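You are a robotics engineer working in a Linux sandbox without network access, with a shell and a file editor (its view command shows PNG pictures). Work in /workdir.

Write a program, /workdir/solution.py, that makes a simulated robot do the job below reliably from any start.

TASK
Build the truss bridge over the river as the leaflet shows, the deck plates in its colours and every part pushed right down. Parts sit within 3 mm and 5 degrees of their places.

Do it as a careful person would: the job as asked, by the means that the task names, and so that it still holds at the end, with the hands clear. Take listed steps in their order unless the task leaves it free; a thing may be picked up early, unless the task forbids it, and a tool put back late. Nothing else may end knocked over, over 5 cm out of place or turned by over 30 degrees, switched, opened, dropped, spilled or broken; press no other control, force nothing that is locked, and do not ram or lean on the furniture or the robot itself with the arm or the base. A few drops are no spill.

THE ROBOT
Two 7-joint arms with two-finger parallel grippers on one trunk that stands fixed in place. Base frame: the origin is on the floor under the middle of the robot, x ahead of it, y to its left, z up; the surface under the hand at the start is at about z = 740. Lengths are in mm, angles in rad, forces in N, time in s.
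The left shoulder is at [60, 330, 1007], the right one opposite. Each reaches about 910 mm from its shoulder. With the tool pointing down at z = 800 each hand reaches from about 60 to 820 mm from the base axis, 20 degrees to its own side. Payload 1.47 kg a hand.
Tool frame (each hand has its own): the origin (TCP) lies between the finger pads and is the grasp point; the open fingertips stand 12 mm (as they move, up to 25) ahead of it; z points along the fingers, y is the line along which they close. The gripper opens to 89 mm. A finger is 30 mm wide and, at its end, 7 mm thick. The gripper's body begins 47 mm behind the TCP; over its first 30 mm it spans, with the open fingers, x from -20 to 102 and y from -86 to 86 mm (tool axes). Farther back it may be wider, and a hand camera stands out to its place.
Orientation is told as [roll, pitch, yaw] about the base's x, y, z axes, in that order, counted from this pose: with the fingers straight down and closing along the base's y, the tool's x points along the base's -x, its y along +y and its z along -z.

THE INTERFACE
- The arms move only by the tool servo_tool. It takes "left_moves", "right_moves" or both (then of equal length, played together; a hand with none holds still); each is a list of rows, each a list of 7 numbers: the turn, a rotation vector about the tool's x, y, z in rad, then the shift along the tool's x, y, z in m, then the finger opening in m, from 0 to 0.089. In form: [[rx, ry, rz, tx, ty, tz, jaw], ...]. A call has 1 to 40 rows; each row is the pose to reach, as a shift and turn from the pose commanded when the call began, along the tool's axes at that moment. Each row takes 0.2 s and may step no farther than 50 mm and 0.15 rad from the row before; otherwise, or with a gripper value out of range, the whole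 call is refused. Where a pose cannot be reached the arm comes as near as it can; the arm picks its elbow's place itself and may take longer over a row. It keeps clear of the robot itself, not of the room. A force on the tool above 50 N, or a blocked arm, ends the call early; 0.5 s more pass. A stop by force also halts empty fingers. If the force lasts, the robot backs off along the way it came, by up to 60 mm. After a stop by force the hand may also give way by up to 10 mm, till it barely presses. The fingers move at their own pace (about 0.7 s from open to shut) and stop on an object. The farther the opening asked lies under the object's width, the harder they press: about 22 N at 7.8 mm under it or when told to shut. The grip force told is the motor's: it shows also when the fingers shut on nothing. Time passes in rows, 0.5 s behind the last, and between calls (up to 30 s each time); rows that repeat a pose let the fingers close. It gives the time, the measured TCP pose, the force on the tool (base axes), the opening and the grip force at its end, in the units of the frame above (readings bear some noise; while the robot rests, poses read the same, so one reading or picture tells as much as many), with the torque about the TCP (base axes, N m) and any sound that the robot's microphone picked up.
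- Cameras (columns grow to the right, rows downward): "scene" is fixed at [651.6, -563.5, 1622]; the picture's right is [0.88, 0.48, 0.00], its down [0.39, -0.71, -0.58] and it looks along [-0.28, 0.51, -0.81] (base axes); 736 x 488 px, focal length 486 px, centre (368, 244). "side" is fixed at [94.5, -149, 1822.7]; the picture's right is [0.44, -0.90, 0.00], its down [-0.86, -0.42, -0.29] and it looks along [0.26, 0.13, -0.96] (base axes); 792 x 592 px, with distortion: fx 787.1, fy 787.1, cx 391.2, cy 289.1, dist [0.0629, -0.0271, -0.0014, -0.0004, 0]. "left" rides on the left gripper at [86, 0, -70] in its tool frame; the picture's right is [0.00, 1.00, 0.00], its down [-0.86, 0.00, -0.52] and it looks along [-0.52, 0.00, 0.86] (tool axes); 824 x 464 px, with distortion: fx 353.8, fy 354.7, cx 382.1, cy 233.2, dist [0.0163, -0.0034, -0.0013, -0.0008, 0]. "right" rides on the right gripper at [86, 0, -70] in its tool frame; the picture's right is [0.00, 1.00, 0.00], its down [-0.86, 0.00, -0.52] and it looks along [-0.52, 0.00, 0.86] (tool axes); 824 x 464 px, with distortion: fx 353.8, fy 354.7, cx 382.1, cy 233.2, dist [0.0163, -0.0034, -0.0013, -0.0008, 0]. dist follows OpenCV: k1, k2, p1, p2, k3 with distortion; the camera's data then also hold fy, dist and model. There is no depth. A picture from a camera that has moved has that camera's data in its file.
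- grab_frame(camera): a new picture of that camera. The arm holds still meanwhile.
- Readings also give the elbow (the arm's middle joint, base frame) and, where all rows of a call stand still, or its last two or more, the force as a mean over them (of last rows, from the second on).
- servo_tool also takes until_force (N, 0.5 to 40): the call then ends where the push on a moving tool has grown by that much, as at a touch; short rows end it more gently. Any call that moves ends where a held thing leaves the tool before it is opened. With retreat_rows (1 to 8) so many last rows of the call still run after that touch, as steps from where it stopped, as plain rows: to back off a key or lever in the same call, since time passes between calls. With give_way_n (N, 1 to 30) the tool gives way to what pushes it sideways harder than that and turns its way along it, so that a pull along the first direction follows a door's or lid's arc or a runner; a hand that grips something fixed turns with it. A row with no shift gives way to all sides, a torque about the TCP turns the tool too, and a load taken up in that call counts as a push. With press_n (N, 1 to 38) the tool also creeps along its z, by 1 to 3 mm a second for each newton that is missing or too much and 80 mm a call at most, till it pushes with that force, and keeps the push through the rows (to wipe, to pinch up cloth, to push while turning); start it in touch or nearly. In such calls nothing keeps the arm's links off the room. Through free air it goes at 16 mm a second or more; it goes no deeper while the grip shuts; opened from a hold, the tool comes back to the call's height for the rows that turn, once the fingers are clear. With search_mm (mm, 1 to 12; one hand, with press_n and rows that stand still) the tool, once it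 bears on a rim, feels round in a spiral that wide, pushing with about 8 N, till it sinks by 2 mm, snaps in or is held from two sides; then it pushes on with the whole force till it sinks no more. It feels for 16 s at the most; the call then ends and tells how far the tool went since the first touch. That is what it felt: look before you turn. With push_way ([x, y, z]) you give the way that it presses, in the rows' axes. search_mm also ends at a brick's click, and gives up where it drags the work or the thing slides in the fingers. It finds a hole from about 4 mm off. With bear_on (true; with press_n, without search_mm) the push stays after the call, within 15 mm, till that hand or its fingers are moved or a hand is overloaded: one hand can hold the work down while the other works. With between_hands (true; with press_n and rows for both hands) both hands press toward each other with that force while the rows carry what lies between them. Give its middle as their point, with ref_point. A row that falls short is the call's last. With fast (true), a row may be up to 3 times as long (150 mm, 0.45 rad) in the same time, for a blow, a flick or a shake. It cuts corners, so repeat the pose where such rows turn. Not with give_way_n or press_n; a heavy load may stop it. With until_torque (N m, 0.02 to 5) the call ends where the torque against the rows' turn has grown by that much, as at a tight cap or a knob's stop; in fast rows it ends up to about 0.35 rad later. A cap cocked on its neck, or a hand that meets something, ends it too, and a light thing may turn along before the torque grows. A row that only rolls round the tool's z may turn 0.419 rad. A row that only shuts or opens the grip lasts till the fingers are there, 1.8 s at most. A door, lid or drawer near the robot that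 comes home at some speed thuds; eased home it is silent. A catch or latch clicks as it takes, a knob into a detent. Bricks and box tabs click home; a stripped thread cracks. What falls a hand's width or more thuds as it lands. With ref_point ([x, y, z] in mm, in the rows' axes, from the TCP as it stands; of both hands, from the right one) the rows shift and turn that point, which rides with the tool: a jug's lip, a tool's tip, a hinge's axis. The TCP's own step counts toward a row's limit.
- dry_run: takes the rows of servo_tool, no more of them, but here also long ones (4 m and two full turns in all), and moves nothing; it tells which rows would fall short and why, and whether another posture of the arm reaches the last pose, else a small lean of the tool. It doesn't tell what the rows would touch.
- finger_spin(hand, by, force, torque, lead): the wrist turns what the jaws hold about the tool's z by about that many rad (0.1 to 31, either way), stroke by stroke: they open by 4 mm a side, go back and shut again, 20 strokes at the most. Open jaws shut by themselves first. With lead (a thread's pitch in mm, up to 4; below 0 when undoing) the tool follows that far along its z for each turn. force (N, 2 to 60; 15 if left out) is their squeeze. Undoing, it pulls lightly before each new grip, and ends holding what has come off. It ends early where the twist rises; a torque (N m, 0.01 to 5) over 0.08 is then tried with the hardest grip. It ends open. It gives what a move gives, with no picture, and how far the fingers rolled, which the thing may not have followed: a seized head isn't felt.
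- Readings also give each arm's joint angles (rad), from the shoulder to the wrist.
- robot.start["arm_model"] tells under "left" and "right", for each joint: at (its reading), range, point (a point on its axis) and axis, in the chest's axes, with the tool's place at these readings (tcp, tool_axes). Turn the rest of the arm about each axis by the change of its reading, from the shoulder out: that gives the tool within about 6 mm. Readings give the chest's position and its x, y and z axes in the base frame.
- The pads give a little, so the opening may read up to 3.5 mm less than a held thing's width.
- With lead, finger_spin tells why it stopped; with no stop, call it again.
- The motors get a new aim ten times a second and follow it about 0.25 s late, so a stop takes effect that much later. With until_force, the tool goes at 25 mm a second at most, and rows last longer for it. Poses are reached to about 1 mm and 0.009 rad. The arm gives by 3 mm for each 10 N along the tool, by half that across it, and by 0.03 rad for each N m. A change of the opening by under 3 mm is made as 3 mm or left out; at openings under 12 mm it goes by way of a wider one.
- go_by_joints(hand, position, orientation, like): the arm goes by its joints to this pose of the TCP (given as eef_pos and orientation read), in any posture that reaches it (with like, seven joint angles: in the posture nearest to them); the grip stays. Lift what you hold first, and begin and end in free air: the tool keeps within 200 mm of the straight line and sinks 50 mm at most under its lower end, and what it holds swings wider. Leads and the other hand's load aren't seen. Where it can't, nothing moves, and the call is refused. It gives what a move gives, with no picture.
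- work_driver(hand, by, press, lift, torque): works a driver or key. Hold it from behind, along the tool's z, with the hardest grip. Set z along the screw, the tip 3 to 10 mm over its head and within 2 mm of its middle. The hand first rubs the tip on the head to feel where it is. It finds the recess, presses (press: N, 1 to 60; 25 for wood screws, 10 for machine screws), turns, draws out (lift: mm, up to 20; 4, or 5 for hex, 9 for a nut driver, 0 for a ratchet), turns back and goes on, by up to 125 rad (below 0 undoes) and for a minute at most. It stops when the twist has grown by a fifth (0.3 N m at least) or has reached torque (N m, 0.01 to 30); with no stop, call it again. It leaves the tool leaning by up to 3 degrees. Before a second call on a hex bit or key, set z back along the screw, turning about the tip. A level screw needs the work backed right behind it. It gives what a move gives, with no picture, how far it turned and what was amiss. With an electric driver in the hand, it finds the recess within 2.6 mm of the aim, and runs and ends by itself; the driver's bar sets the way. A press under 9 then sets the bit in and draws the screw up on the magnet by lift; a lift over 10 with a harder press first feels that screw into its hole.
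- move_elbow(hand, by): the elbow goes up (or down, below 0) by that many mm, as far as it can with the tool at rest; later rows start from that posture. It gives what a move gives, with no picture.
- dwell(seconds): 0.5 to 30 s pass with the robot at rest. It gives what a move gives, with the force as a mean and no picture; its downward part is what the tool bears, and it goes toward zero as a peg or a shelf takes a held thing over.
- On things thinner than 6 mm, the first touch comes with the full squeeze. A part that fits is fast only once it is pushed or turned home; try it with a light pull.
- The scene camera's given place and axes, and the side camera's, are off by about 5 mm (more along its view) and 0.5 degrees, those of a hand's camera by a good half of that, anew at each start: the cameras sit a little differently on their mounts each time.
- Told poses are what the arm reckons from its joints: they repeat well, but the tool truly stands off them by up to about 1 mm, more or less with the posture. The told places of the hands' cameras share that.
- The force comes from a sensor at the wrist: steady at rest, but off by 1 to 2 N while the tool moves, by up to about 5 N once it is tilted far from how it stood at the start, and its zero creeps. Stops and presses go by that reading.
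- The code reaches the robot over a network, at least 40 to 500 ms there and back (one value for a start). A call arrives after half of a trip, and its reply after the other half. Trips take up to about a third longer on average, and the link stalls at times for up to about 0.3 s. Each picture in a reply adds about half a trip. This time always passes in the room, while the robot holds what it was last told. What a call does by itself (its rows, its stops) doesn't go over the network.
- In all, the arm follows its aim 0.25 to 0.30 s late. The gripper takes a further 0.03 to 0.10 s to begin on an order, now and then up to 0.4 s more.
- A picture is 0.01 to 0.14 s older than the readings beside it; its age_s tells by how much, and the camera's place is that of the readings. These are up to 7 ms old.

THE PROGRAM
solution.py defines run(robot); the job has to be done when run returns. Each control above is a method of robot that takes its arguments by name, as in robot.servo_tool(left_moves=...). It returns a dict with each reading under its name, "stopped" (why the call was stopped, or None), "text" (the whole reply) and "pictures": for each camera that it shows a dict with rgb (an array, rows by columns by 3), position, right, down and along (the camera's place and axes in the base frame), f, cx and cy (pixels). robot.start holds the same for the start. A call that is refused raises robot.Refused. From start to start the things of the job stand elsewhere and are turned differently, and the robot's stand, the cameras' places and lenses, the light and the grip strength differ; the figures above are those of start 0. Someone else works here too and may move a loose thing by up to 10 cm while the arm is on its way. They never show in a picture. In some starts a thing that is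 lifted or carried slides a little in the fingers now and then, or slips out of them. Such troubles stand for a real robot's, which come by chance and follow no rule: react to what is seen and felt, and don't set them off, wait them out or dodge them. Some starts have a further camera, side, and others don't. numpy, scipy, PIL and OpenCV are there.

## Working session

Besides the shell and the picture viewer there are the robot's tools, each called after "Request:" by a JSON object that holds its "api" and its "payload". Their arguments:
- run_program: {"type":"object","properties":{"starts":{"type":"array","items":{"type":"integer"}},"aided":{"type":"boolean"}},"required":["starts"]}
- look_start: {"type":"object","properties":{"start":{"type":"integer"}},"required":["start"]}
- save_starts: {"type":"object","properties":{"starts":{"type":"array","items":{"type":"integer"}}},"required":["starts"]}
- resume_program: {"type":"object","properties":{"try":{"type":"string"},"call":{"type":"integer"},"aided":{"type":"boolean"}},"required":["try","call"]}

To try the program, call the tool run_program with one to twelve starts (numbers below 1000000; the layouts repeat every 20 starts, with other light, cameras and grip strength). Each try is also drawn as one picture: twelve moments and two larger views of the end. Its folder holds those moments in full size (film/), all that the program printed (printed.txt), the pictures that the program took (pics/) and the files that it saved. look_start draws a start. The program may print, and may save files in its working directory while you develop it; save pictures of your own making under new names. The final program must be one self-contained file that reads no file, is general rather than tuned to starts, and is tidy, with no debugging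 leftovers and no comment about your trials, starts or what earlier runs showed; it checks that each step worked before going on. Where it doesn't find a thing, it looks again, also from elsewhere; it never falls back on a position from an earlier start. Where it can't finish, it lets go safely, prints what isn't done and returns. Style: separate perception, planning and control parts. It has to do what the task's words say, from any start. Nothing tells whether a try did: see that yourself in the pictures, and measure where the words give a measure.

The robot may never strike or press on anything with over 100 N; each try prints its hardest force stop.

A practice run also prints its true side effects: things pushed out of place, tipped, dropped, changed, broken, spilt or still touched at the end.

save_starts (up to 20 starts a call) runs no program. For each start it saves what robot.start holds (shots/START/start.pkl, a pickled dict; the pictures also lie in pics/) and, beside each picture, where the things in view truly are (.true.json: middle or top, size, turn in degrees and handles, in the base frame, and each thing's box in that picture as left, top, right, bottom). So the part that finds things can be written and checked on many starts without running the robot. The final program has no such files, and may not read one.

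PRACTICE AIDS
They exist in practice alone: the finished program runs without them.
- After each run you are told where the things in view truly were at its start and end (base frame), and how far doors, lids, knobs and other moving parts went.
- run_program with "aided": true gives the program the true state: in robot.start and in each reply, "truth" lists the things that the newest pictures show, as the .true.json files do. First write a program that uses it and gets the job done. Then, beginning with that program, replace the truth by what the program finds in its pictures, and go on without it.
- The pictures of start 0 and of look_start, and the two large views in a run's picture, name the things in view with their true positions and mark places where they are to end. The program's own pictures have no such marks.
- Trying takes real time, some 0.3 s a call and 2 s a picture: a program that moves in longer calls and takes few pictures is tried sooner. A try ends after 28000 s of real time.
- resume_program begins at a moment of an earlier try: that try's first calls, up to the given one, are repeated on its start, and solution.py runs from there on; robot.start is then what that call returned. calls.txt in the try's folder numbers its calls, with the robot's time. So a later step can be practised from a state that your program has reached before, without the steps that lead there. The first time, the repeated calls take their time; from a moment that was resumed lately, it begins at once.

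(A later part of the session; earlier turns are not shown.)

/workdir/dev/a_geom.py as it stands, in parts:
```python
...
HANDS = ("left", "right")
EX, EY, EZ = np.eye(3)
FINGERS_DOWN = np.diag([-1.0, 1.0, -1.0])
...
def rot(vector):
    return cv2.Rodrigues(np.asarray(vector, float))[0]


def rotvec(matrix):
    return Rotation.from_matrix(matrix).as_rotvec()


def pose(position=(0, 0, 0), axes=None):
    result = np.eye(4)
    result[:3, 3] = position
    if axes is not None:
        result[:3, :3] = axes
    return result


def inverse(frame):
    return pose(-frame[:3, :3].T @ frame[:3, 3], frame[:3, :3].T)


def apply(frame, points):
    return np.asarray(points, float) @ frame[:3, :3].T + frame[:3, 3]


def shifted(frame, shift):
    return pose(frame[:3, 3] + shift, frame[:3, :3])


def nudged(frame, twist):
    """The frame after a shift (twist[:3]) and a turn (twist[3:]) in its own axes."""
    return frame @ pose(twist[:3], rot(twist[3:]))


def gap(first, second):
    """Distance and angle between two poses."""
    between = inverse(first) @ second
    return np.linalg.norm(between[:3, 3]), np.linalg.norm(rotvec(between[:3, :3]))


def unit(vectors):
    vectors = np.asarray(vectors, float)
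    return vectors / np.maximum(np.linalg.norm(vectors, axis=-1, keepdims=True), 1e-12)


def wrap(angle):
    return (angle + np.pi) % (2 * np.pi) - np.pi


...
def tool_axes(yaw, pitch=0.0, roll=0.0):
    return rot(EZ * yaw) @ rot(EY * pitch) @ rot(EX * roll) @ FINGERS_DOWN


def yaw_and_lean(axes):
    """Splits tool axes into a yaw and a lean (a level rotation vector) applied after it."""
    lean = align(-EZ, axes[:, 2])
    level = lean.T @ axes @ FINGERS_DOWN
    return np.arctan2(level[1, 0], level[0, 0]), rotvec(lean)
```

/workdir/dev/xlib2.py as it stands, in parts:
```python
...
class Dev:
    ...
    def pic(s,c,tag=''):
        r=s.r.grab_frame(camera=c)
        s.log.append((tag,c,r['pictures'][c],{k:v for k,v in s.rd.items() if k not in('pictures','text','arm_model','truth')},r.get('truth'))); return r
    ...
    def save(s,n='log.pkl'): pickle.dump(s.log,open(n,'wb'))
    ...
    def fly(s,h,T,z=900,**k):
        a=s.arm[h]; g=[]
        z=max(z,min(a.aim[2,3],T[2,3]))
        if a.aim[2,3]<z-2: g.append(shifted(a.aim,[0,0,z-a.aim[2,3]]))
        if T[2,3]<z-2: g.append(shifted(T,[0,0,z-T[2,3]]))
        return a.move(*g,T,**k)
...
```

```bash
cd /workdir && cat > dev/c_kin.py <<'EOF'


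# ----------------------------------------------------------------------------
# Planning: the arms' kinematics
# ----------------------------------------------------------------------------

class Chain:
    """Kinematics of one arm. Postures are sought with the elbow upright."""

    LEVER = 200.0

    def __init__(self, model, chest):
        self.zero = np.array(model["at"])
        self.limits = np.array(model["range"])
        self.points = apply(chest, model["point"])
        self.axes = unit(model["axis"]) @ chest[:3, :3].T
        axes = Rotation.from_matrix(np.array(model["tool_axes"]).T).as_matrix()
        self.tool = chest @ pose(model["tcp"], axes)
        self.shoulder = self.points[0]
        self.side = np.sign(self.shoulder[1])

    def forward(self, joints):
        """The tool's pose, with a point on each joint's axis and the axes."""
        turn, shift, points, axes = np.eye(3), np.zeros(3), [], []
        for point, axis, angle in zip(self.points, self.axes, joints - self.zero):
            points.append(turn @ point + shift)
            axes.append(turn @ axis)
            turn = turn @ rot(axis * angle)
            shift = points[-1] - turn @ point
        return pose(shift, turn) @ self.tool, np.array(points), np.array(axes)

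    def follow(self, tool, joints):
        """The posture nearest to the given one that reaches a pose, or None."""
        joints = np.array(joints, float)
        for _ in range(25):
            reached, points, axes = self.forward(joints)
            error = np.r_[tool[:3, 3] - reached[:3, 3],
                          self.LEVER * rotvec(tool[:3, :3] @ reached[:3, :3].T)]
            if np.linalg.norm(error) < 0.5:
                return joints
            jacobian = np.vstack([np.cross(axes, reached[:3, 3] - points).T, self.LEVER * axes.T])
            damping = np.diag([50, 50, 5e4, 50, 50, 50, 50])
            step = np.linalg.solve(jacobian.T @ jacobian + damping, jacobian.T @ error)
            joints += step / max(1.0, np.abs(step).max() / 0.4)
        return None

    def posture(self, tool):
        """Joint angles for a pose, or None where it is out of reach."""
        yaw, lean = yaw_and_lean(tool[:3, :3])
        wrist = tool[:3, 3] - 200 * tool[:3, 2]
        bearing = np.arctan2(*(wrist - self.shoulder)[1::-1])
        joints = np.array([-self.side * bearing, 0.2, 0, 2.1, 0, 0.85,
                           self.side * wrap(yaw - bearing - np.pi)])
        steps = 1 + int(np.linalg.norm(lean) / 0.5)
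        for share in np.arange(1, steps + 1) / steps:
            axes = rot(lean * share) @ tool_axes(yaw)
            joints = self.follow(pose(wrist + 200 * axes[:, 2], axes), joints)
            if joints is None:
                return None
        joints[6] = wrap(joints[6])
        return joints

    def leeway(self, joints):
        """How far the nearest joint stands from the end of its range."""
        return min((joints - self.limits[:, 0]).min(), (self.limits[:, 1] - joints).min())
EOF
cat > t.py <<'EOF'
exec(open('dev/a_geom.py').read()+open('dev/c_kin.py').read())
import pickle,time
st=pickle.load(open('shots/3/start.pkl','rb'))
chest=pose(st['chest position'],np.array(st['chest axes']).T)
np.set_printoptions(precision=2,suppress=True,linewidth=150)
for h in HANDS:
    c=Chain(st['arm_model'][h],chest); s=c.side
    for p,y,pi_ in [((370,0,800),0,0),((370,0,800),1.57*s,0),((233,244*s,765),1.57*s,0),((760,300*s,765),3.14,0),((806,300*s,765),3.14,0),((806,300*s,765),3.14,0.4),((806,300*s,765),0,-0.4),((400,250*s,800),1.57*s,1.2),((400,250*s,800),1.57*s,-1.2),((400,250*s,800),3.14,-1.2),((400,250*s,800),3.14,1.2),((400,250*s,800),2.8,1.2)]:
        t=time.time(); q=c.posture(pose(p,tool_axes(y,pi_))); print(h,p,y,pi_,q,None if q is None else round(c.leeway(q),2),round(1e3*(time.time()-t),1))
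EOF
python3 t.py
```

```text
left (370, 0, 800) 0 0 [ 0.82  0.22  0.    2.3  -0.    0.62 -2.33] 0.73 1.8
left (370, 0, 800) 1.57 0 [ 0.82  0.22  0.    2.3  -0.    0.62 -0.76] 0.86 1.0
left (233, np.float64(244.0), 765) 1.57 0 [ 0.46 -0.52  0.    3.22 -0.    0.44 -1.11] -0.06 1.2
left (760, np.float64(300.0), 765) 3.14 0 [ 0.04  1.09  0.    0.95 -0.    1.1   0.04] 0.97 1.3
left (806, np.float64(300.0), 765) 3.14 0 None None 5.4
left (806, np.float64(300.0), 765) 3.14 0.4 [ 0.04  0.97 -0.    1.32 -0.04  0.46  0.07] 1.09 1.3
left (806, np.float64(300.0), 765) 0 -0.4 [ 0.04  0.97 -0.    1.31 -0.04  0.46 -3.07] -0.01 1.3
left (400, np.float64(250.0), 800) 1.57 1.2 [-0.37  0.39  0.    2.43  1.11  1.33 -2.84] 0.22 2.7
left (400, np.float64(250.0), 800) 1.57 -1.2 [ 0.74  0.56 -0.    2.11 -0.76  1.53 -0.34] 1.05 2.7
left (400, np.float64(250.0), 800) 3.14 -1.2 [0.13 0.87 0.   1.52 0.13 1.95 0.1 ] 1.16 2.8
left (400, np.float64(250.0), 800) 3.14 1.2 [ 0.51  0.04  0.    3.05 -2.62  1.15  3.11] -0.06 4.5
left (400, np.float64(250.0), 800) 2.8 1.2 [ 0.08  1.   -0.    2.9  -0.26 -1.94 -0.19] -0.29 3.9
right (370, 0, 800) 0 0 [ 0.82  0.22 -0.    2.3  -0.    0.62 -2.33] 0.73 0.9
right (370, 0, 800) -1.57 0 [ 0.82  0.22 -0.    2.3  -0.    0.62 -0.76] 0.85 0.8
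right (233, np.float64(-244.0), 765) -1.57 0 [ 0.46 -0.52 -0.    3.22 -0.    0.44 -1.11] -0.06 1.3
right (760, np.float64(-300.0), 765) 3.14 0 [ 0.04  1.08 -0.    0.96  0.    1.1   0.04] 0.97 1.2
right (806, np.float64(-300.0), 765) 3.14 0 None None 6.2
right (806, np.float64(-300.0), 765) 3.14 0.4 [ 0.04  0.97 -0.    1.32 -0.04  0.45  0.08] 1.09 1.3
right (806, np.float64(-300.0), 765) 0 -0.4 [ 0.04  0.97 -0.    1.32 -0.04  0.45 -3.07] -0.02 1.4
right (400, np.float64(-250.0), 800) -1.57 1.2 [-0.37  0.39  0.    2.43  1.11  1.33 -2.84] 0.22 2.6
right (400, np.float64(-250.0), 800) -1.57 -1.2 [ 0.74  0.56 -0.    2.11 -0.76  1.53 -0.34] 1.05 2.5
right (400, np.float64(-250.0), 800) 3.14 -1.2 [0.13 0.86 0.   1.53 0.13 1.94 0.1 ] 1.16 2.7
right (400, np.float64(-250.0), 800) 3.14 1.2 [ 0.52  0.04  0.    3.05 -2.61  1.15  3.11] -0.06 4.6
right (400, np.float64(-250.0), 800) 2.8 1.2 [ 0.76  0.12 -0.    2.91 -1.99  1.15  3.03] 0.02 4.0
```

```bash
cd /workdir && cat >> dev/c_kin.py <<'EOF'

    def bearing(self, position):
        return np.arctan2(position[1] - self.shoulder[1], position[0] - self.shoulder[0])

    def wrist_turn(self, tool, joints):
        """The tool's yaw from the middle of the wrist's range, as these joints wind it."""
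        wound = self.side * joints[6]
        yaw = yaw_and_lean(tool[:3, :3])[0]
        return wound + wrap(yaw - self.bearing(tool[:3, 3]) - np.pi - wound)

    def way(self, start, joints, end, stride, turn):
        """Poses on the straight way to `end`, turning as the wrist's range allows."""
        distance, angle = gap(start, end)
        turns = [self.wrist_turn(start, joints)]
        posture = self.posture(end) if angle > 0.2 or distance > 150 else None
        turns.append(self.wrist_turn(end, joints if posture is None else posture))
        leans = [yaw_and_lean(tool[:3, :3])[1] for tool in (start, end)]
        count = max(1, int(np.ceil(max(distance / stride, abs(turns[1] - turns[0]) / turn / 2))))
        while True:
            poses = [start]
            for share in np.arange(1, count + 1) / count:
                position, wound, lean = (
                    first * (1 - share) + last * share
                    for first, last in ((start[:3, 3], end[:3, 3]), turns, leans))
                yaw = wound + self.bearing(position) + np.pi
                poses.append(pose(position, rot(lean) @ tool_axes(yaw)))
            widest = max(gap(a, b)[1] for a, b in zip(poses, poses[1:]))
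            if widest <= turn:
                return poses[1:]
            count = int(count * widest / turn) + 1
EOF
cat > dev/d_ctl.py <<'EOF'


class Arm:
    STRIDE = 40.0
    TURN = 0.14

    def __init__(self, robot, hand, readings):
        self.robot, self.hand, self.readings = robot, hand, readings
        chest = pose(readings["chest position"], np.array(readings["chest axes"]).T)
        self.chain = Chain(robot.start["arm_model"][hand], chest)
        self.aim = self.pose
        self.jaw = min(self.opening + 0.2, 89.0)
        self.text = ""

    @property
    def pose(self):
        roll, pitch, yaw = self.readings[self.hand + "_orientation"]
        return pose(self.readings[self.hand + "_eef_pos"], tool_axes(yaw, pitch, roll))

    @property
    def opening(self):
        return self.readings[self.hand + "_opening"]

    @property
    def force(self):
        return np.array(self.readings[self.hand + "_wrist_force"])

    @property
    def joints(self):
        return np.array(self.readings[self.hand + "_joint angles"])

    def rows(self, poses):
        back = inverse(self.aim)
        steps = [back @ p for p in poses]
        return [[*rotvec(s[:3, :3]), *(s[:3, 3] / 1000), self.jaw / 1000] for s in steps]

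    def note(self, reply, aim):
        self.readings.update(reply)
        self.text = reply["text"]
        self.aim = aim
        distance, angle = gap(self.aim, self.pose)
        if reply["stopped"] or distance > 4 or angle > 0.03:
            self.aim = self.pose
            return False
        return True

    def play(self, poses, **options):
        reply = self.robot.servo_tool(**{self.hand + "_moves": self.rows(poses)}, **options)
        return self.note(reply, poses[-1])

    def swing(self, goal):
        joints = self.chain.posture(goal)
        yaw, pitch, roll = Rotation.from_matrix(goal[:3, :3] @ FINGERS_DOWN).as_euler("ZYX")
        reply = self.robot.go_by_joints(hand=self.hand, position=goal[:3, 3].tolist(),
                                        orientation=[roll, pitch, yaw], like=joints.tolist())
        return self.note(reply, goal)

    def move(self, *goals, stride=STRIDE, **options):
        poses, joints = [self.aim], self.joints
        for goal in goals:
            poses += self.chain.way(poses[-1], joints, goal, stride, self.TURN)
            posture = self.chain.posture(goal)
            joints = joints if posture is None or gap(goal, self.aim)[1] < 0.2 else posture
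        poses = poses[1:]
        while poses:
            turned = np.cumsum([gap(a, b)[1] for a, b in zip([self.aim] + poses, poses[:40])])
            count = int(np.sum(turned < 3.0))
            if not self.play(poses[:count], **options):
                return False
            poses = poses[count:]
        return True

    def grip(self, jaw, rows=1):
        self.jaw = float(np.clip(jaw, 0, 89))
        return self.play([self.aim] * rows)
EOF
cat > dev/e6.py <<'EOF'
def run(robot):
    x=Dev(robot); pi=np.pi
    SG={'left':1,'right':-1}
    out=open('out.txt','w')
    def P(*a): print(*a,file=out,flush=True)
    ALL=[]
    for h in HANDS:
        def wrapn(a):
            old=a.note
            def note(reply,aim):
                ALL.append((a.hand,aim,{k:v for k,v in reply.items() if k!='pictures'}))
                if reply['stopped'] and 'force on the tool changed' not in reply['stopped']: P('   STOP',reply['t'],reply['stopped'])
                for l in reply['text'].split('\n'):
                    if not re.match(r'(left_|right_|chest|t:|truth|left joints|right joints|stopped)',l): P('   TXT',reply['t'],l)
                return old(reply,aim)
            a.note=note
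        wrapn(x.arm[h])
    def st(h,tag):
        l=x.rd; P(' ',tag,'t',l['t'],'p',l[h+'_eef_pos'],'F',l[h+'_wrist_force'],'op',l[h+'_opening'],'q',np.round(l[h+'_joint angles'],2),'stop' if l['stopped'] else '')
    TR={}
    def note(r):
        for t in r.get('truth') or []: TR[(t['name'],tuple(t['centre']))]=t
    note(robot.start)
    def swing(h,T):
        a=x.arm[h]
        try: ok=a.swing(T); P('  swing',ok,np.round(a.joints-a.chain.posture(T),2),x.rd['t'])
        except robot.Refused as e: P('  REFUSED',e); a.move(T)
    for h in HANDS: swing(h,pose([380,300*SG[h],1060],tool_axes(0.4*SG[h],0.45)))
    for h in HANDS: note(x.pic(h,'first'))
    sc=x.pic('scene','first'); note(sc)
    B=np.array([t for t in TR.values() if t['name']=='river base'][0]['centre'])+[0,0,7]
    park=lambda h: pose([340,B[1]*0.5+420*SG[h],1000],tool_axes(SG[h]*pi/2))
    for h in HANDS: swing(h,park(h)); note(x.pic(h,'park'))
    things=list(TR.values())
    def near(truth,name,c):
        L=[t for t in truth if t['name']==name]
        return min(L,key=lambda t:np.linalg.norm(np.array(t['centre'])-c)) if L else None
    cur=[None]
    def rel(a,u): return np.round(apply(inverse(a.pose),u['centre']),1),u['tilt']
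    def job(t,goal,gyaw,jaw,above_top,h=None):
        c=np.array(t['centre'],float); name=t['name']
        h=h or ('left' if c[1]>=B[1]-1 else 'right'); a=x.arm[h]; s=SG[h]
        if cur[0] and cur[0]!=h: x.arm[cur[0]].move(shifted(x.arm[cur[0]].aim,[0,0,max(0,980-x.arm[cur[0]].aim[2,3])])); swing(cur[0],park(cur[0]))
        cur[0]=h
        P(name,c,h,'goal',goal)
        def grasp(t):
            yaw=np.radians(t['yaw'])+(0 if name in('deck plate','pegged girder','side truss') else pi/2)
            c=np.array(t['centre'],float); hh=t['size'][2]/2
            Ts=[pose(c,tool_axes(yaw+d)) for d in(0,pi)]
            T=min(Ts,key=lambda T:abs(a.chain.wrist_turn(T,np.zeros(7))-(-s*1.2)))
            if t['tilt']>4:
                d=c[:2]-B[:2]-[25,0]; e=np.abs(d)-[155,380]; k=int(np.argmax(e)); n=np.zeros(3); n[k]=np.sign(d[k])
                T[:3,:3]=rot(np.cross(EZ,n)*np.radians(t['tilt']))@T[:3,:3]
            return nudged(T,[0,0,-hh-above_top,0,0,0])
        a.jaw=jaw
        for k in range(3):
            G=grasp(t); x.fly(h,shifted(G,[0,0,60]),z=940)
            r=x.pic(h,'pre '+name); u=near(r['truth'],name,c) or t
            d=np.linalg.norm(np.array(u['centre'])-t['centre']); t=u; c=np.array(t['centre'],float)
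            if d<3: break
            P('  MOVED',d,u['centre'],u['tilt'])
        G=grasp(t)
        if t['tilt']>40: P('  SKIP'); return
        a.move(shifted(G,[0,0,20]));a.move(G,until_force=12); st(h,'down'); a.grip(0,3); st(h,'grip')
        P('  rel0',rel(a,near(x.rd['truth'],name,c)))
        H=pose(goal+[0,0,above_top],tool_axes(gyaw*s))
        ok=x.fly(h,shifted(H,[0,0,25]),z=max(goal[2]+45+above_top,900 if name!='side truss' else 930))
        if not ok:
            st(h,'LOST'); x.pic(h,'lost '+name); x.pic('scene','lost '+name); a.grip(jaw); return
        r=x.pic(h,'hover '+name); u=near(r['truth'],name,a.aim[:3,3]); P('  rel1',rel(a,u))
        H=shifted(H,[goal[0]-u['centre'][0],goal[1]-u['centre'][1],goal[2]+25-u['foot_top_z'][1]])
        a.move(shifted(H,[0,0,15]))
        a.move(shifted(H,[0,0,-5]),stride=2,until_force=6); st(h,'touch'); P('  above',a.pose[2,3]-H[2,3])
        if a.pose[2,3]-H[2,3]>2.5:
            a.play([a.aim]*3,press_n=9,search_mm=3); st(h,'search'); a.aim=a.pose;  P('  above',a.pose[2,3]-H[2,3])
        a.grip(a.opening+10,3)
        a.move(shifted(a.aim,[0,0,60]))
        r=x.pic(h,'left '+name); u=near(r['truth'],name,goal); P('  left',np.array(u['centre'])-goal,u['yaw'],u['tilt'],u['foot_top_z'])
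    of=lambda n:sorted([t for t in things if t['name']==n],key=lambda t:-t['centre'][1])
    def colour(t):
        for tag,cam,p,_,tr in x.log:
            d=np.array(t['centre'])-p['position']; z=d@p['along']; u,v=int(p['cx']+p['f']*(d@p['right'])/z),int(p['cy']+p['f']*(d@p['down'])/z)
            if 0<=v<p['rgb'].shape[0]-3 and 0<=u<p['rgb'].shape[1]-3 and any(q['centre']==t['centre'] for q in tr):
                r,g,b=np.median(p['rgb'][v-2:v+3,u-2:u+3].reshape(-1,3),0)
                if b>1.2*r and b>60: return 0
                if g>1.7*b and g>0.65*r and r>100: return 1
                if r>1.8*g and r>100: return 2
        return 1
    try:
        for t,y in zip(of('bridge pier'),(105,-105)): job(t,B+[0,y,49],0,50,-5)
        job(of('pegged girder')[0],B+[0,0,58],pi/2,57,6)
        pl=sorted(of('deck plate'),key=colour)
        for t,y in zip(pl,(22,-22,66,-66,110,-110)): job(t,B+[0,y,60],pi/2,64,14)
        tr=sorted(of('side truss'),key=lambda t:t['centre'][0])
        for t,xx in zip(tr,(-32,32)): job(t,B+[xx,0,120],pi/2,24,1,'left' if B[1]>0 else 'right')
        for t,y in zip(of('notched tie'),(75,0,-75)): job(t,B+[0,y,125],0,26,11)
        x.fly(cur[0],park(cur[0]),z=960)
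    except Exception as e:
        import traceback; P(traceback.format_exc())
    finally:
        x.log.append(('truth',None,None,None,list(TR.values())))
        x.save(); pickle.dump(ALL,open('all.pkl','wb'))
EOF
cat dev/a_geom.py dev/c_kin.py dev/d_ctl.py dev/xlib2.py dev/e6.py > solution.py; df -h /workdir | tail -1; du -sh runs
```

```text
/dev/vda        252G  2.5G   79G   4% /
865M	runs
```

Request:
{"api": "run_program", "payload": {"starts": [40,41,42,43,44,48,50,52,53,57,58,61], "aided": true}}

```text
start 40: the program ran to its end; ended at 432 s after 202 calls; force stops 0; side effects: none; picture: runs/008_start40/film.png
truly, at the start (base frame, mm): bridge pier middle [470.0, 295.0, 782.0], turned -90.0 degrees; bridge pier middle [476.0, -255.0, 780.0], turned -132.0 degrees; pegged girder middle [269.0, 60.0, 760.0], turned -90.0 degrees; deck plate middle [312.0, -389.0, 745.0], turned 70.0 degrees; deck plate middle [313.0, 414.0, 756.0], turned 69.0 degrees; deck plate middle [409.0, 382.0, 756.0], turned 38.0 degrees; deck plate middle [565.0, -327.0, 751.0], turned 166.0 degrees; deck plate middle [371.0, -172.0, 756.0], turned 104.0 degrees; deck plate middle [628.0, 334.0, 745.0], turned 116.0 degrees; side truss middle [473.0, 60.0, 798.0], turned -90.0 degrees; side truss middle [523.0, 60.0, 798.0], turned -90.0 degrees; notched tie middle [341.0, 265.0, 759.0], turned 101.0 degrees; notched tie middle [320.0, 327.0, 759.0], turned -90.0 degrees; notched tie middle [559.0, -241.0, 748.0], turned 2.0 degrees; river base middle [370.0, 60.0, 758.0], turned -90.0 degrees; bridge project board middle [395.0, 60.0, 752.0], turned -90.0 degrees
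truly, at the end (base frame, mm): bridge pier middle [371.0, 165.0, 785.0], turned 90.0 degrees; bridge pier middle [371.0, -45.0, 785.0], turned -90.0 degrees; pegged girder middle [371.0, 60.0, 814.0], turned -90.0 degrees; deck plate middle [371.0, -50.0, 820.0], turned 90.0 degrees; deck plate middle [371.0, 125.0, 820.0], turned 90.0 degrees; deck plate middle [371.0, 82.0, 820.0], turned 90.0 degrees; deck plate middle [371.0, 38.0, 820.0], turned -90.0 degrees; deck plate middle [371.0, -6.0, 820.0], turned 90.0 degrees; deck plate middle [371.0, 169.0, 820.0], turned 90.0 degrees; side truss middle [340.0, 60.0, 839.0], turned -90.0 degrees; side truss middle [402.0, 60.0, 839.0], turned -90.0 degrees; notched tie middle [370.0, 60.0, 882.0], turned 90.0 degrees; notched tie middle [371.0, 135.0, 882.0], turned 91.0 degrees; notched tie middle [371.0, -16.0, 882.0], turned 90.0 degrees; red plug middle [496.0, -469.0, 747.0], turned -1.0 degrees; green plug middle [466.0, -569.0, 747.0], turned -1.0 degrees

start 41: the program ran to its end; ended at 311 s after 199 calls; force stops 1, the hardest at 50 N; side effects: none; picture: runs/008_start41/film.png
truly, at the start (base frame, mm): bridge pier middle [374.0, 345.0, 780.0], turned -176.0 degrees; bridge pier middle [282.0, -210.0, 780.0], turned 149.0 degrees; pegged girder middle [269.0, 10.0, 760.0], turned -90.0 degrees; deck plate middle [429.0, -379.0, 753.0], turned 115.0 degrees; deck plate middle [305.0, 345.0, 756.0], turned -90.0 degrees; deck plate middle [443.0, 342.0, 756.0], turned -151.0 degrees; deck plate middle [560.0, -305.0, 753.0], turned -126.0 degrees; deck plate middle [337.0, -334.0, 756.0], turned 59.0 degrees; deck plate middle [586.0, 287.0, 745.0], turned 70.0 degrees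; side truss middle [473.0, 10.0, 798.0], turned -90.0 degrees; side truss middle [523.0, 10.0, 798.0], turned -90.0 degrees; notched tie middle [346.0, 237.0, 759.0], turned 107.0 degrees; notched tie middle [320.0, 277.0, 759.0], turned -90.0 degrees; notched tie middle [370.0, -221.0, 759.0], turned 38.0 degrees; river base middle [370.0, 10.0, 758.0], turned -90.0 degrees; bridge project board middle [395.0, 10.0, 752.0], turned -90.0 degrees
truly, at the end (base frame, mm): bridge pier middle [371.0, 114.0, 785.0], turned 90.0 degrees; bridge pier middle [371.0, -95.0, 785.0], turned -90.0 degrees; pegged girder middle [370.0, 10.0, 814.0], turned -90.0 degrees; deck plate middle [370.0, -99.0, 820.0], turned 90.0 degrees; deck plate middle [370.0, 76.0, 820.0], turned -90.0 degrees; deck plate middle [370.0, 32.0, 820.0], turned -90.0 degrees; deck plate middle [371.0, -11.0, 820.0], turned -90.0 degrees; deck plate middle [370.0, -56.0, 820.0], turned 90.0 degrees; deck plate middle [589.0, 287.0, 745.0], turned 70.0 degrees; side truss middle [340.0, 10.0, 839.0], turned -90.0 degrees; side truss middle [402.0, 10.0, 839.0], turned -90.0 degrees; notched tie middle [371.0, 10.0, 882.0], turned 90.0 degrees; notched tie middle [371.0, 85.0, 882.0], turned 90.0 degrees; notched tie middle [371.0, -66.0, 882.0], turned 90.0 degrees; red plug middle [496.0, -519.0, 747.0], turned -1.0 degrees; green plug middle [466.0, -619.0, 747.0], turned -1.0 degrees

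start 42: the program ran to its end; ended at 319 s after 204 calls; force stops 0; side effects: none; picture: runs/008_start42/film.png
truly, at the start (base frame, mm): bridge pier middle [497.0, 259.0, 780.0], turned -84.0 degrees; bridge pier middle [264.0, -231.0, 780.0], turned -24.0 degrees; pegged girder middle [269.0, 60.0, 760.0], turned -90.0 degrees; deck plate middle [387.0, -146.0, 756.0], turned -49.0 degrees; deck plate middle [326.0, 424.0, 756.0], turned -100.0 degrees; deck plate middle [395.0, 395.0, 756.0], turned -90.0 degrees; deck plate middle [426.0, -310.0, 756.0], turned 89.0 degrees; deck plate middle [338.0, -333.0, 752.0], turned 84.0 degrees; deck plate middle [521.0, 421.0, 756.0], turned 40.0 degrees; side truss middle [473.0, 60.0, 798.0], turned -90.0 degrees; side truss middle [523.0, 60.0, 798.0], turned -90.0 degrees; notched tie middle [320.0, 278.0, 759.0], turned -90.0 degrees; notched tie middle [320.0, 327.0, 759.0], turned -90.0 degrees; notched tie middle [250.0, -336.0, 748.0], turned 72.0 degrees; river base middle [370.0, 60.0, 758.0], turned -90.0 degrees; bridge project board middle [395.0, 60.0, 752.0], turned -90.0 degrees
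truly, at the end (base frame, mm): bridge pier middle [370.0, 165.0, 785.0], turned 90.0 degrees; bridge pier middle [371.0, -45.0, 785.0], turned 90.0 degrees; pegged girder middle [371.0, 59.0, 814.0], turned -90.0 degrees; deck plate middle [371.0, -51.0, 820.0], turned -90.0 degrees; deck plate middle [370.0, 125.0, 820.0], turned -90.0 degrees; deck plate middle [370.0, 81.0, 820.0], turned -89.0 degrees; deck plate middle [371.0, 38.0, 820.0], turned 90.0 degrees; deck plate middle [371.0, -6.0, 820.0], turned 91.0 degrees; deck plate middle [370.0, 169.0, 820.0], turned 91.0 degrees; side truss middle [340.0, 60.0, 839.0], turned -90.0 degrees; side truss middle [402.0, 60.0, 839.0], turned -90.0 degrees; notched tie middle [371.0, 60.0, 882.0], turned 90.0 degrees; notched tie middle [371.0, 136.0, 882.0], turned 90.0 degrees; notched tie middle [250.0, -336.0, 748.0], turned 72.0 degrees; red plug middle [496.0, -469.0, 747.0], turned -1.0 degrees; green plug middle [466.0, -569.0, 747.0], turned -1.0 degrees

start 43: the program ran to its end; ended at 391 s after 193 calls; force stops 0; side effects: none; picture: runs/008_start43/film.png
truly, at the start (base frame, mm): bridge pier middle [564.0, 243.0, 780.0], turned 96.0 degrees; bridge pier middle [489.0, -462.0, 769.0], turned -127.0 degrees; pegged girder middle [319.0, -40.0, 760.0], turned -90.0 degrees; deck plate middle [376.0, -450.0, 745.0], turned -88.0 degrees; deck plate middle [341.0, 279.0, 756.0], turned 170.0 degrees; deck plate middle [445.0, 295.0, 756.0], turned -90.0 degrees; deck plate middle [515.0, -346.0, 756.0], turned 31.0 degrees; deck plate middle [281.0, -342.0, 754.0], turned 64.0 degrees; deck plate middle [528.0, 313.0, 756.0], turned 83.0 degrees; side truss middle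 [523.0, -40.0, 798.0], turned -90.0 degrees; side truss middle [573.0, -40.0, 798.0], turned -90.0 degrees; notched tie middle [370.0, 178.0, 759.0], turned -90.0 degrees; notched tie middle [495.0, 149.0, 759.0], turned 77.0 degrees; notched tie middle [577.0, -251.0, 759.0], turned -178.0 degrees; river base middle [420.0, -40.0, 758.0], turned -90.0 degrees; bridge project board middle [445.0, -40.0, 752.0], turned -90.0 degrees
truly, at the end (base frame, mm): bridge pier middle [421.0, 66.0, 785.0], turned -90.0 degrees; bridge pier middle [438.0, -545.0, 756.0], turned -110.0 degrees; pegged girder middle [420.0, -40.0, 798.0], turned -90.0 degrees; deck plate middle [421.0, -208.0, 766.0], turned -88.0 degrees; deck plate middle [420.0, 23.0, 816.0], turned 90.0 degrees; deck plate middle [420.0, -20.0, 808.0], turned -90.0 degrees; deck plate middle [482.0, -78.0, 768.0], turned 105.0 degrees; deck plate middle [280.0, -342.0, 753.0], turned 65.0 degrees; deck plate middle [420.0, 67.0, 823.0], turned 91.0 degrees; side truss middle [389.0, -44.0, 826.0], turned -91.0 degrees; side truss middle [451.0, -44.0, 826.0], turned -90.0 degrees; notched tie middle [420.0, 34.0, 886.0], turned -91.0 degrees; notched tie middle [420.0, -41.0, 875.0], turned -90.0 degrees; notched tie middle [420.0, -115.0, 867.0], turned -90.0 degrees; red plug middle [546.0, -569.0, 747.0], turned -1.0 degrees; green plug middle [513.0, -669.0, 747.0], turned 180.0 degrees

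start 44: the program ran to its end; ended at 308 s after 199 calls; force stops 0; side effects: none; picture: runs/008_start44/film.png
truly, at the start (base frame, mm): bridge pier middle [318.0, 288.0, 780.0], turned 81.0 degrees; bridge pier middle [539.0, -244.0, 781.0], turned -95.0 degrees; pegged girder middle [269.0, 10.0, 760.0], turned -90.0 degrees; deck plate middle [339.0, -237.0, 756.0], turned -65.0 degrees; deck plate middle [305.0, 345.0, 756.0], turned -90.0 degrees; deck plate middle [412.0, 386.0, 756.0], turned -75.0 degrees; deck plate middle [383.0, -431.0, 745.0], turned 37.0 degrees; deck plate middle [283.0, -349.0, 756.0], turned -4.0 degrees; deck plate middle [532.0, 387.0, 756.0], turned -132.0 degrees; side truss middle [473.0, 10.0, 798.0], turned -90.0 degrees; side truss middle [523.0, 10.0, 798.0], turned -90.0 degrees; notched tie middle [320.0, 228.0, 759.0], turned -90.0 degrees; notched tie middle [323.0, 191.0, 759.0], turned 91.0 degrees; notched tie middle [244.0, -293.0, 759.0], turned 83.0 degrees; river base middle [370.0, 10.0, 758.0], turned -90.0 degrees; bridge project board middle [395.0, 10.0, 752.0], turned -90.0 degrees
truly, at the end (base frame, mm): bridge pier middle [370.0, 115.0, 785.0], turned -90.0 degrees; bridge pier middle [370.0, -96.0, 785.0], turned 90.0 degrees; pegged girder middle [370.0, 10.0, 814.0], turned -90.0 degrees; deck plate middle [368.0, -100.0, 820.0], turned -90.0 degrees; deck plate middle [370.0, 76.0, 820.0], turned -91.0 degrees; deck plate middle [370.0, 32.0, 820.0], turned -91.0 degrees; deck plate middle [369.0, -13.0, 820.0], turned 89.0 degrees; deck plate middle [369.0, -56.0, 820.0], turned 90.0 degrees; deck plate middle [371.0, 120.0, 820.0], turned -90.0 degrees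; side truss middle [339.0, 10.0, 839.0], turned -90.0 degrees; side truss middle [401.0, 10.0, 839.0], turned -90.0 degrees; notched tie middle [370.0, 85.0, 882.0], turned -90.0 degrees; notched tie middle [370.0, 10.0, 882.0], turned 90.0 degrees; notched tie middle [370.0, -65.0, 882.0], turned 90.0 degrees; red plug middle [496.0, -519.0, 747.0], turned -1.0 degrees; green plug middle [466.0, -619.0, 747.0], turned -1.0 degrees

start 48: the program ran to its end; ended at 404 s after 198 calls; force stops 1, the hardest at 50 N; side effects: none; picture: runs/008_start48/film.png
truly, at the start (base frame, mm): bridge pier middle [629.0, 228.0, 770.0], turned 49.0 degrees; bridge pier middle [445.0, -274.0, 781.0], turned -123.0 degrees; pegged girder middle [319.0, -40.0, 760.0], turned -90.0 degrees; deck plate middle [473.0, -358.0, 756.0], turned 34.0 degrees; deck plate middle [392.0, 230.0, 756.0], turned 2.0 degrees; deck plate middle [476.0, 254.0, 756.0], turned 178.0 degrees; deck plate middle [610.0, -384.0, 752.0], turned 0.0 degrees; deck plate middle [353.0, -449.0, 745.0], turned -2.0 degrees; deck plate middle [562.0, 316.0, 756.0], turned -36.0 degrees; side truss middle [523.0, -40.0, 798.0], turned -90.0 degrees; side truss middle [573.0, -40.0, 798.0], turned -90.0 degrees; notched tie middle [331.0, 161.0, 759.0], turned -173.0 degrees; notched tie middle [506.0, 165.0, 759.0], turned 79.0 degrees; notched tie middle [268.0, -339.0, 748.0], turned 10.0 degrees; river base middle [420.0, -40.0, 758.0], turned -90.0 degrees; bridge project board middle [445.0, -40.0, 752.0], turned -90.0 degrees
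truly, at the end (base frame, mm): bridge pier middle [421.0, 64.0, 785.0], turned -90.0 degrees; bridge pier middle [421.0, -146.0, 785.0], turned -90.0 degrees; pegged girder middle [421.0, -40.0, 814.0], turned -90.0 degrees; deck plate middle [422.0, -150.0, 820.0], turned 90.0 degrees; deck plate middle [421.0, 25.0, 820.0], turned -89.0 degrees; deck plate middle [421.0, -19.0, 820.0], turned 90.0 degrees; deck plate middle [422.0, -62.0, 820.0], turned 90.0 degrees; deck plate middle [355.0, -446.0, 745.0], turned -2.0 degrees; deck plate middle [420.0, 69.0, 820.0], turned -89.0 degrees; side truss middle [390.0, -40.0, 839.0], turned -90.0 degrees; side truss middle [452.0, -40.0, 839.0], turned -90.0 degrees; notched tie middle [421.0, -40.0, 882.0], turned 90.0 degrees; notched tie middle [422.0, 35.0, 882.0], turned -90.0 degrees; notched tie middle [421.0, -115.0, 882.0], turned 90.0 degrees; red plug middle [546.0, -569.0, 747.0], turned -1.0 degrees; green plug middle [516.0, -669.0, 747.0], turned -1.0 degrees

start 50: the program ran to its end; ended at 308 s after 199 calls; force stops 0; side effects: none; picture: runs/008_start50/film.png
truly, at the start (base frame, mm): bridge pier middle [548.0, 204.0, 780.0], turned 168.0 degrees; bridge pier middle [522.0, -513.0, 769.0], turned 127.0 degrees; pegged girder middle [269.0, -90.0, 760.0], turned -90.0 degrees; deck plate middle [394.0, -551.0, 745.0], turned 180.0 degrees; deck plate middle [277.0, 289.0, 756.0], turned -56.0 degrees; deck plate middle [368.0, 248.0, 756.0], turned -171.0 degrees; deck plate middle [474.0, -418.0, 756.0], turned 102.0 degrees; deck plate middle [251.0, -496.0, 751.0], turned 32.0 degrees; deck plate middle [446.0, 240.0, 756.0], turned 50.0 degrees; side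 truss middle [473.0, -90.0, 798.0], turned -90.0 degrees; side truss middle [523.0, -90.0, 798.0], turned -90.0 degrees; notched tie middle [360.0, 99.0, 759.0], turned 85.0 degrees; notched tie middle [347.0, 173.0, 759.0], turned -66.0 degrees; notched tie middle [246.0, -339.0, 759.0], turned -21.0 degrees; river base middle [370.0, -90.0, 758.0], turned -90.0 degrees; bridge project board middle [395.0, -90.0, 752.0], turned -90.0 degrees
truly, at the end (base frame, mm): bridge pier middle [370.0, 16.0, 785.0], turned 90.0 degrees; bridge pier middle [370.0, -194.0, 785.0], turned -90.0 degrees; pegged girder middle [370.0, -90.0, 814.0], turned -90.0 degrees; deck plate middle [369.0, -200.0, 820.0], turned -90.0 degrees; deck plate middle [371.0, -25.0, 820.0], turned -90.0 degrees; deck plate middle [371.0, -68.0, 820.0], turned -90.0 degrees; deck plate middle [371.0, -112.0, 820.0], turned 90.0 degrees; deck plate middle [370.0, -156.0, 820.0], turned 89.0 degrees; deck plate middle [371.0, 20.0, 820.0], turned 89.0 degrees; side truss middle [339.0, -90.0, 839.0], turned -90.0 degrees; side truss middle [401.0, -90.0, 839.0], turned -90.0 degrees; notched tie middle [370.0, -90.0, 882.0], turned 90.0 degrees; notched tie middle [370.0, -15.0, 882.0], turned -90.0 degrees; notched tie middle [370.0, -165.0, 882.0], turned 90.0 degrees; red plug middle [496.0, -619.0, 747.0], turned -1.0 degrees; folded blue t-shirt middle [580.0, 451.0, 771.0], turned -89.0 degrees

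start 52: the program ran to its end; ended at 362 s after 199 calls; force stops 0; side effects: none; picture: runs/008_start52/film.png
truly, at the start (base frame, mm): bridge pier middle [480.0, 205.0, 780.0], turned -84.0 degrees; bridge pier middle [546.0, -266.0, 781.0], turned 52.0 degrees; pegged girder middle [319.0, 10.0, 760.0], turned -90.0 degrees; deck plate middle [419.0, -440.0, 745.0], turned 44.0 degrees; deck plate middle [329.0, 347.0, 756.0], turned -169.0 degrees; deck plate middle [422.0, 377.0, 756.0], turned 175.0 degrees; deck plate middle [584.0, -362.0, 756.0], turned -13.0 degrees; deck plate middle [381.0, -271.0, 756.0], turned 93.0 degrees; deck plate middle [584.0, 293.0, 756.0], turned -22.0 degrees; side truss middle [523.0, 10.0, 798.0], turned -90.0 degrees; side truss middle [573.0, 10.0, 798.0], turned -90.0 degrees; notched tie middle [377.0, 216.0, 759.0], turned -60.0 degrees; notched tie middle [347.0, 286.0, 759.0], turned -81.0 degrees; notched tie middle [292.0, -177.0, 759.0], turned 47.0 degrees; river base middle [420.0, 10.0, 758.0], turned -90.0 degrees; bridge project board middle [445.0, 10.0, 752.0], turned -90.0 degrees
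truly, at the end (base frame, mm): bridge pier middle [420.0, 115.0, 785.0], turned -90.0 degrees; bridge pier middle [420.0, -95.0, 785.0], turned 90.0 degrees; pegged girder middle [420.0, 11.0, 814.0], turned -90.0 degrees; deck plate middle [348.0, -457.0, 745.0], turned 55.0 degrees; deck plate middle [420.0, 77.0, 820.0], turned 90.0 degrees; deck plate middle [421.0, 33.0, 820.0], turned 90.0 degrees; deck plate middle [420.0, -11.0, 820.0], turned 90.0 degrees; deck plate middle [419.0, -55.0, 820.0], turned 90.0 degrees; deck plate middle [420.0, 121.0, 820.0], turned -90.0 degrees; side truss middle [389.0, 10.0, 839.0], turned -90.0 degrees; side truss middle [451.0, 10.0, 839.0], turned -90.0 degrees; notched tie middle [420.0, 11.0, 882.0], turned -90.0 degrees; notched tie middle [420.0, 85.0, 882.0], turned 90.0 degrees; notched tie middle [420.0, -65.0, 882.0], turned 90.0 degrees; red plug middle [546.0, -519.0, 747.0], turned -1.0 degrees; green plug middle [516.0, -619.0, 747.0], turned -1.0 degrees

start 53: the program ran to its end; ended at 329 s after 198 calls; force stops 0; side effects: none; picture: runs/008_start53/film.png
truly, at the start (base frame, mm): bridge pier middle [534.0, 376.0, 780.0], turned -176.0 degrees; bridge pier middle [549.0, -219.0, 780.0], turned -55.0 degrees; pegged girder middle [258.0, -6.0, 760.0], turned 81.0 degrees; deck plate middle [377.0, -298.0, 756.0], turned -163.0 degrees; deck plate middle [281.0, 431.0, 756.0], turned -146.0 degrees; deck plate middle [358.0, 422.0, 756.0], turned 136.0 degrees; deck plate middle [409.0, -417.0, 745.0], turned -170.0 degrees; deck plate middle [305.0, -336.0, 752.0], turned -76.0 degrees; deck plate middle [442.0, 370.0, 756.0], turned -169.0 degrees; side truss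 middle [473.0, 60.0, 798.0], turned -90.0 degrees; side truss middle [523.0, 60.0, 798.0], turned -90.0 degrees; notched tie middle [320.0, 278.0, 759.0], turned -90.0 degrees; notched tie middle [331.0, 335.0, 759.0], turned -114.0 degrees; notched tie middle [351.0, -192.0, 759.0], turned -177.0 degrees; river base middle [370.0, 60.0, 758.0], turned -90.0 degrees; bridge project board middle [395.0, 60.0, 752.0], turned -90.0 degrees
truly, at the end (base frame, mm): bridge pier middle [370.0, 165.0, 785.0], turned 90.0 degrees; bridge pier middle [370.0, -45.0, 785.0], turned 90.0 degrees; pegged girder middle [370.0, 60.0, 814.0], turned 90.0 degrees; deck plate middle [370.0, -50.0, 820.0], turned -90.0 degrees; deck plate middle [370.0, 126.0, 820.0], turned 89.0 degrees; deck plate middle [369.0, 82.0, 820.0], turned 89.0 degrees; deck plate middle [370.0, 38.0, 820.0], turned -90.0 degrees; deck plate middle [369.0, -6.0, 820.0], turned -90.0 degrees; deck plate middle [370.0, 169.0, 820.0], turned 90.0 degrees; side truss middle [339.0, 60.0, 839.0], turned -90.0 degrees; side truss middle [401.0, 60.0, 839.0], turned -90.0 degrees; notched tie middle [370.0, 60.0, 882.0], turned 90.0 degrees; notched tie middle [371.0, 135.0, 882.0], turned 90.0 degrees; notched tie middle [371.0, -15.0, 882.0], turned -90.0 degrees; red plug middle [496.0, -469.0, 747.0], turned -1.0 degrees; green plug middle [466.0, -569.0, 747.0], turned -1.0 degrees

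start 57: the program ran to its end; ended at 269 s after 191 calls; force stops 0; side effects: none; picture: runs/008_start57/film.png
truly, at the start (base frame, mm): bridge pier middle [526.0, 397.0, 780.0], turned -5.0 degrees; bridge pier middle [520.0, -175.0, 782.0], turned -90.0 degrees; pegged girder middle [319.0, 60.0, 760.0], turned -90.0 degrees; deck plate middle [473.0, -241.0, 756.0], turned -120.0 degrees; deck plate middle [355.0, 395.0, 756.0], turned -90.0 degrees; deck plate middle [445.0, 395.0, 756.0], turned -90.0 degrees; deck plate middle [640.0, -269.0, 745.0], turned -18.0 degrees; deck plate middle [409.0, -151.0, 756.0], turned -130.0 degrees; deck plate middle [614.0, 319.0, 753.0], turned 72.0 degrees; side truss middle [523.0, 60.0, 798.0], turned -90.0 degrees; side truss middle [573.0, 60.0, 798.0], turned -90.0 degrees; notched tie middle [331.0, 266.0, 759.0], turned 97.0 degrees; notched tie middle [416.0, 333.0, 759.0], turned -69.0 degrees; notched tie middle [495.0, -353.0, 748.0], turned 86.0 degrees; river base middle [420.0, 60.0, 758.0], turned -90.0 degrees; bridge project board middle [445.0, 60.0, 752.0], turned -90.0 degrees
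truly, at the end (base frame, mm): bridge pier middle [526.0, 397.0, 780.0], turned -5.0 degrees; bridge pier middle [420.0, -46.0, 785.0], turned 90.0 degrees; pegged girder middle [320.0, 62.0, 760.0], turned -90.0 degrees; deck plate middle [436.0, -89.0, 770.0], turned -83.0 degrees; deck plate middle [419.0, 125.0, 770.0], turned -89.0 degrees; deck plate middle [422.0, 83.0, 770.0], turned -90.0 degrees; deck plate middle [421.0, 39.0, 770.0], turned -93.0 degrees; deck plate middle [420.0, -6.0, 770.0], turned -90.0 degrees; deck plate middle [420.0, 170.0, 770.0], turned 92.0 degrees; side truss middle [390.0, 64.0, 826.0], turned -90.0 degrees; side truss middle [452.0, 64.0, 826.0], turned -91.0 degrees; notched tie middle [420.0, 61.0, 875.0], turned -90.0 degrees; notched tie middle [420.0, 144.0, 864.0], turned 90.0 degrees; notched tie middle [470.0, -243.0, 759.0], turned 147.0 degrees; red plug middle [546.0, -469.0, 747.0], turned -1.0 degrees; green plug middle [516.0, -569.0, 747.0], turned -1.0 degrees

start 58: the program ran to its end; ended at 311 s after 198 calls; force stops 0; side effects: none; picture: runs/008_start58/film.png
truly, at the start (base frame, mm): bridge pier middle [636.0, 359.0, 769.0], turned 19.0 degrees; bridge pier middle [303.0, -290.0, 780.0], turned -19.0 degrees; pegged girder middle [319.0, 60.0, 760.0], turned -90.0 degrees; deck plate middle [419.0, -403.0, 745.0], turned -177.0 degrees; deck plate middle [347.0, 329.0, 756.0], turned 43.0 degrees; deck plate middle [439.0, 421.0, 756.0], turned -177.0 degrees; deck plate middle [533.0, -311.0, 756.0], turned -52.0 degrees; deck plate middle [318.0, -163.0, 756.0], turned -140.0 degrees; deck plate middle [562.0, 373.0, 756.0], turned 168.0 degrees; side truss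 middle [523.0, 60.0, 798.0], turned -90.0 degrees; side truss middle [573.0, 60.0, 798.0], turned -90.0 degrees; notched tie middle [541.0, 246.0, 759.0], turned 52.0 degrees; notched tie middle [451.0, 341.0, 759.0], turned -80.0 degrees; notched tie middle [408.0, -175.0, 759.0], turned 28.0 degrees; river base middle [420.0, 60.0, 758.0], turned -90.0 degrees; bridge project board middle [445.0, 60.0, 752.0], turned -90.0 degrees
truly, at the end (base frame, mm): bridge pier middle [419.0, 165.0, 785.0], turned -90.0 degrees; bridge pier middle [420.0, -45.0, 785.0], turned 90.0 degrees; pegged girder middle [420.0, 60.0, 814.0], turned -90.0 degrees; deck plate middle [420.0, -51.0, 820.0], turned -90.0 degrees; deck plate middle [420.0, 126.0, 820.0], turned 90.0 degrees; deck plate middle [420.0, 81.0, 820.0], turned 90.0 degrees; deck plate middle [421.0, 38.0, 820.0], turned -90.0 degrees; deck plate middle [421.0, -7.0, 820.0], turned -90.0 degrees; deck plate middle [420.0, 170.0, 820.0], turned 90.0 degrees; side truss middle [389.0, 60.0, 839.0], turned -90.0 degrees; side truss middle [451.0, 60.0, 839.0], turned -90.0 degrees; notched tie middle [420.0, 60.0, 882.0], turned -90.0 degrees; notched tie middle [419.0, 135.0, 882.0], turned 90.0 degrees; notched tie middle [420.0, -16.0, 882.0], turned 90.0 degrees; red plug middle [546.0, -469.0, 747.0], turned -1.0 degrees; green plug middle [516.0, -569.0, 747.0], turned -1.0 degrees

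start 61: the program ran to its end; ended at 383 s after 199 calls; force stops 0; side effects: none; picture: runs/008_start61/film.png
truly, at the start (base frame, mm): bridge pier middle [374.0, 345.0, 780.0], turned -176.0 degrees; bridge pier middle [282.0, -210.0, 780.0], turned 149.0 degrees; pegged girder middle [269.0, 10.0, 760.0], turned -90.0 degrees; deck plate middle [429.0, -379.0, 753.0], turned 115.0 degrees; deck plate middle [305.0, 345.0, 756.0], turned -90.0 degrees; deck plate middle [443.0, 342.0, 756.0], turned -151.0 degrees; deck plate middle [560.0, -305.0, 753.0], turned -126.0 degrees; deck plate middle [337.0, -334.0, 756.0], turned 59.0 degrees; deck plate middle [586.0, 287.0, 745.0], turned 70.0 degrees; side truss middle [473.0, 10.0, 798.0], turned -90.0 degrees; side truss middle [523.0, 10.0, 798.0], turned -90.0 degrees; notched tie middle [346.0, 237.0, 759.0], turned 107.0 degrees; notched tie middle [320.0, 277.0, 759.0], turned -90.0 degrees; notched tie middle [370.0, -221.0, 759.0], turned 38.0 degrees; river base middle [370.0, 10.0, 758.0], turned -90.0 degrees; bridge project board middle [395.0, 10.0, 752.0], turned -90.0 degrees
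truly, at the end (base frame, mm): bridge pier middle [371.0, 115.0, 785.0], turned 90.0 degrees; bridge pier middle [371.0, -95.0, 785.0], turned -90.0 degrees; pegged girder middle [370.0, 10.0, 814.0], turned -90.0 degrees; deck plate middle [370.0, -100.0, 820.0], turned 90.0 degrees; deck plate middle [371.0, 75.0, 820.0], turned -90.0 degrees; deck plate middle [370.0, 32.0, 820.0], turned -90.0 degrees; deck plate middle [371.0, -13.0, 820.0], turned -90.0 degrees; deck plate middle [370.0, -56.0, 820.0], turned 90.0 degrees; deck plate middle [588.0, 287.0, 745.0], turned 70.0 degrees; side truss middle [340.0, 10.0, 839.0], turned -90.0 degrees; side truss middle [402.0, 10.0, 839.0], turned -90.0 degrees; notched tie middle [372.0, 9.0, 882.0], turned 90.0 degrees; notched tie middle [371.0, 85.0, 882.0], turned 90.0 degrees; notched tie middle [371.0, -65.0, 882.0], turned 90.0 degrees; red plug middle [496.0, -519.0, 747.0], turned -1.0 degrees; green plug middle [466.0, -619.0, 747.0], turned -1.0 degrees
```

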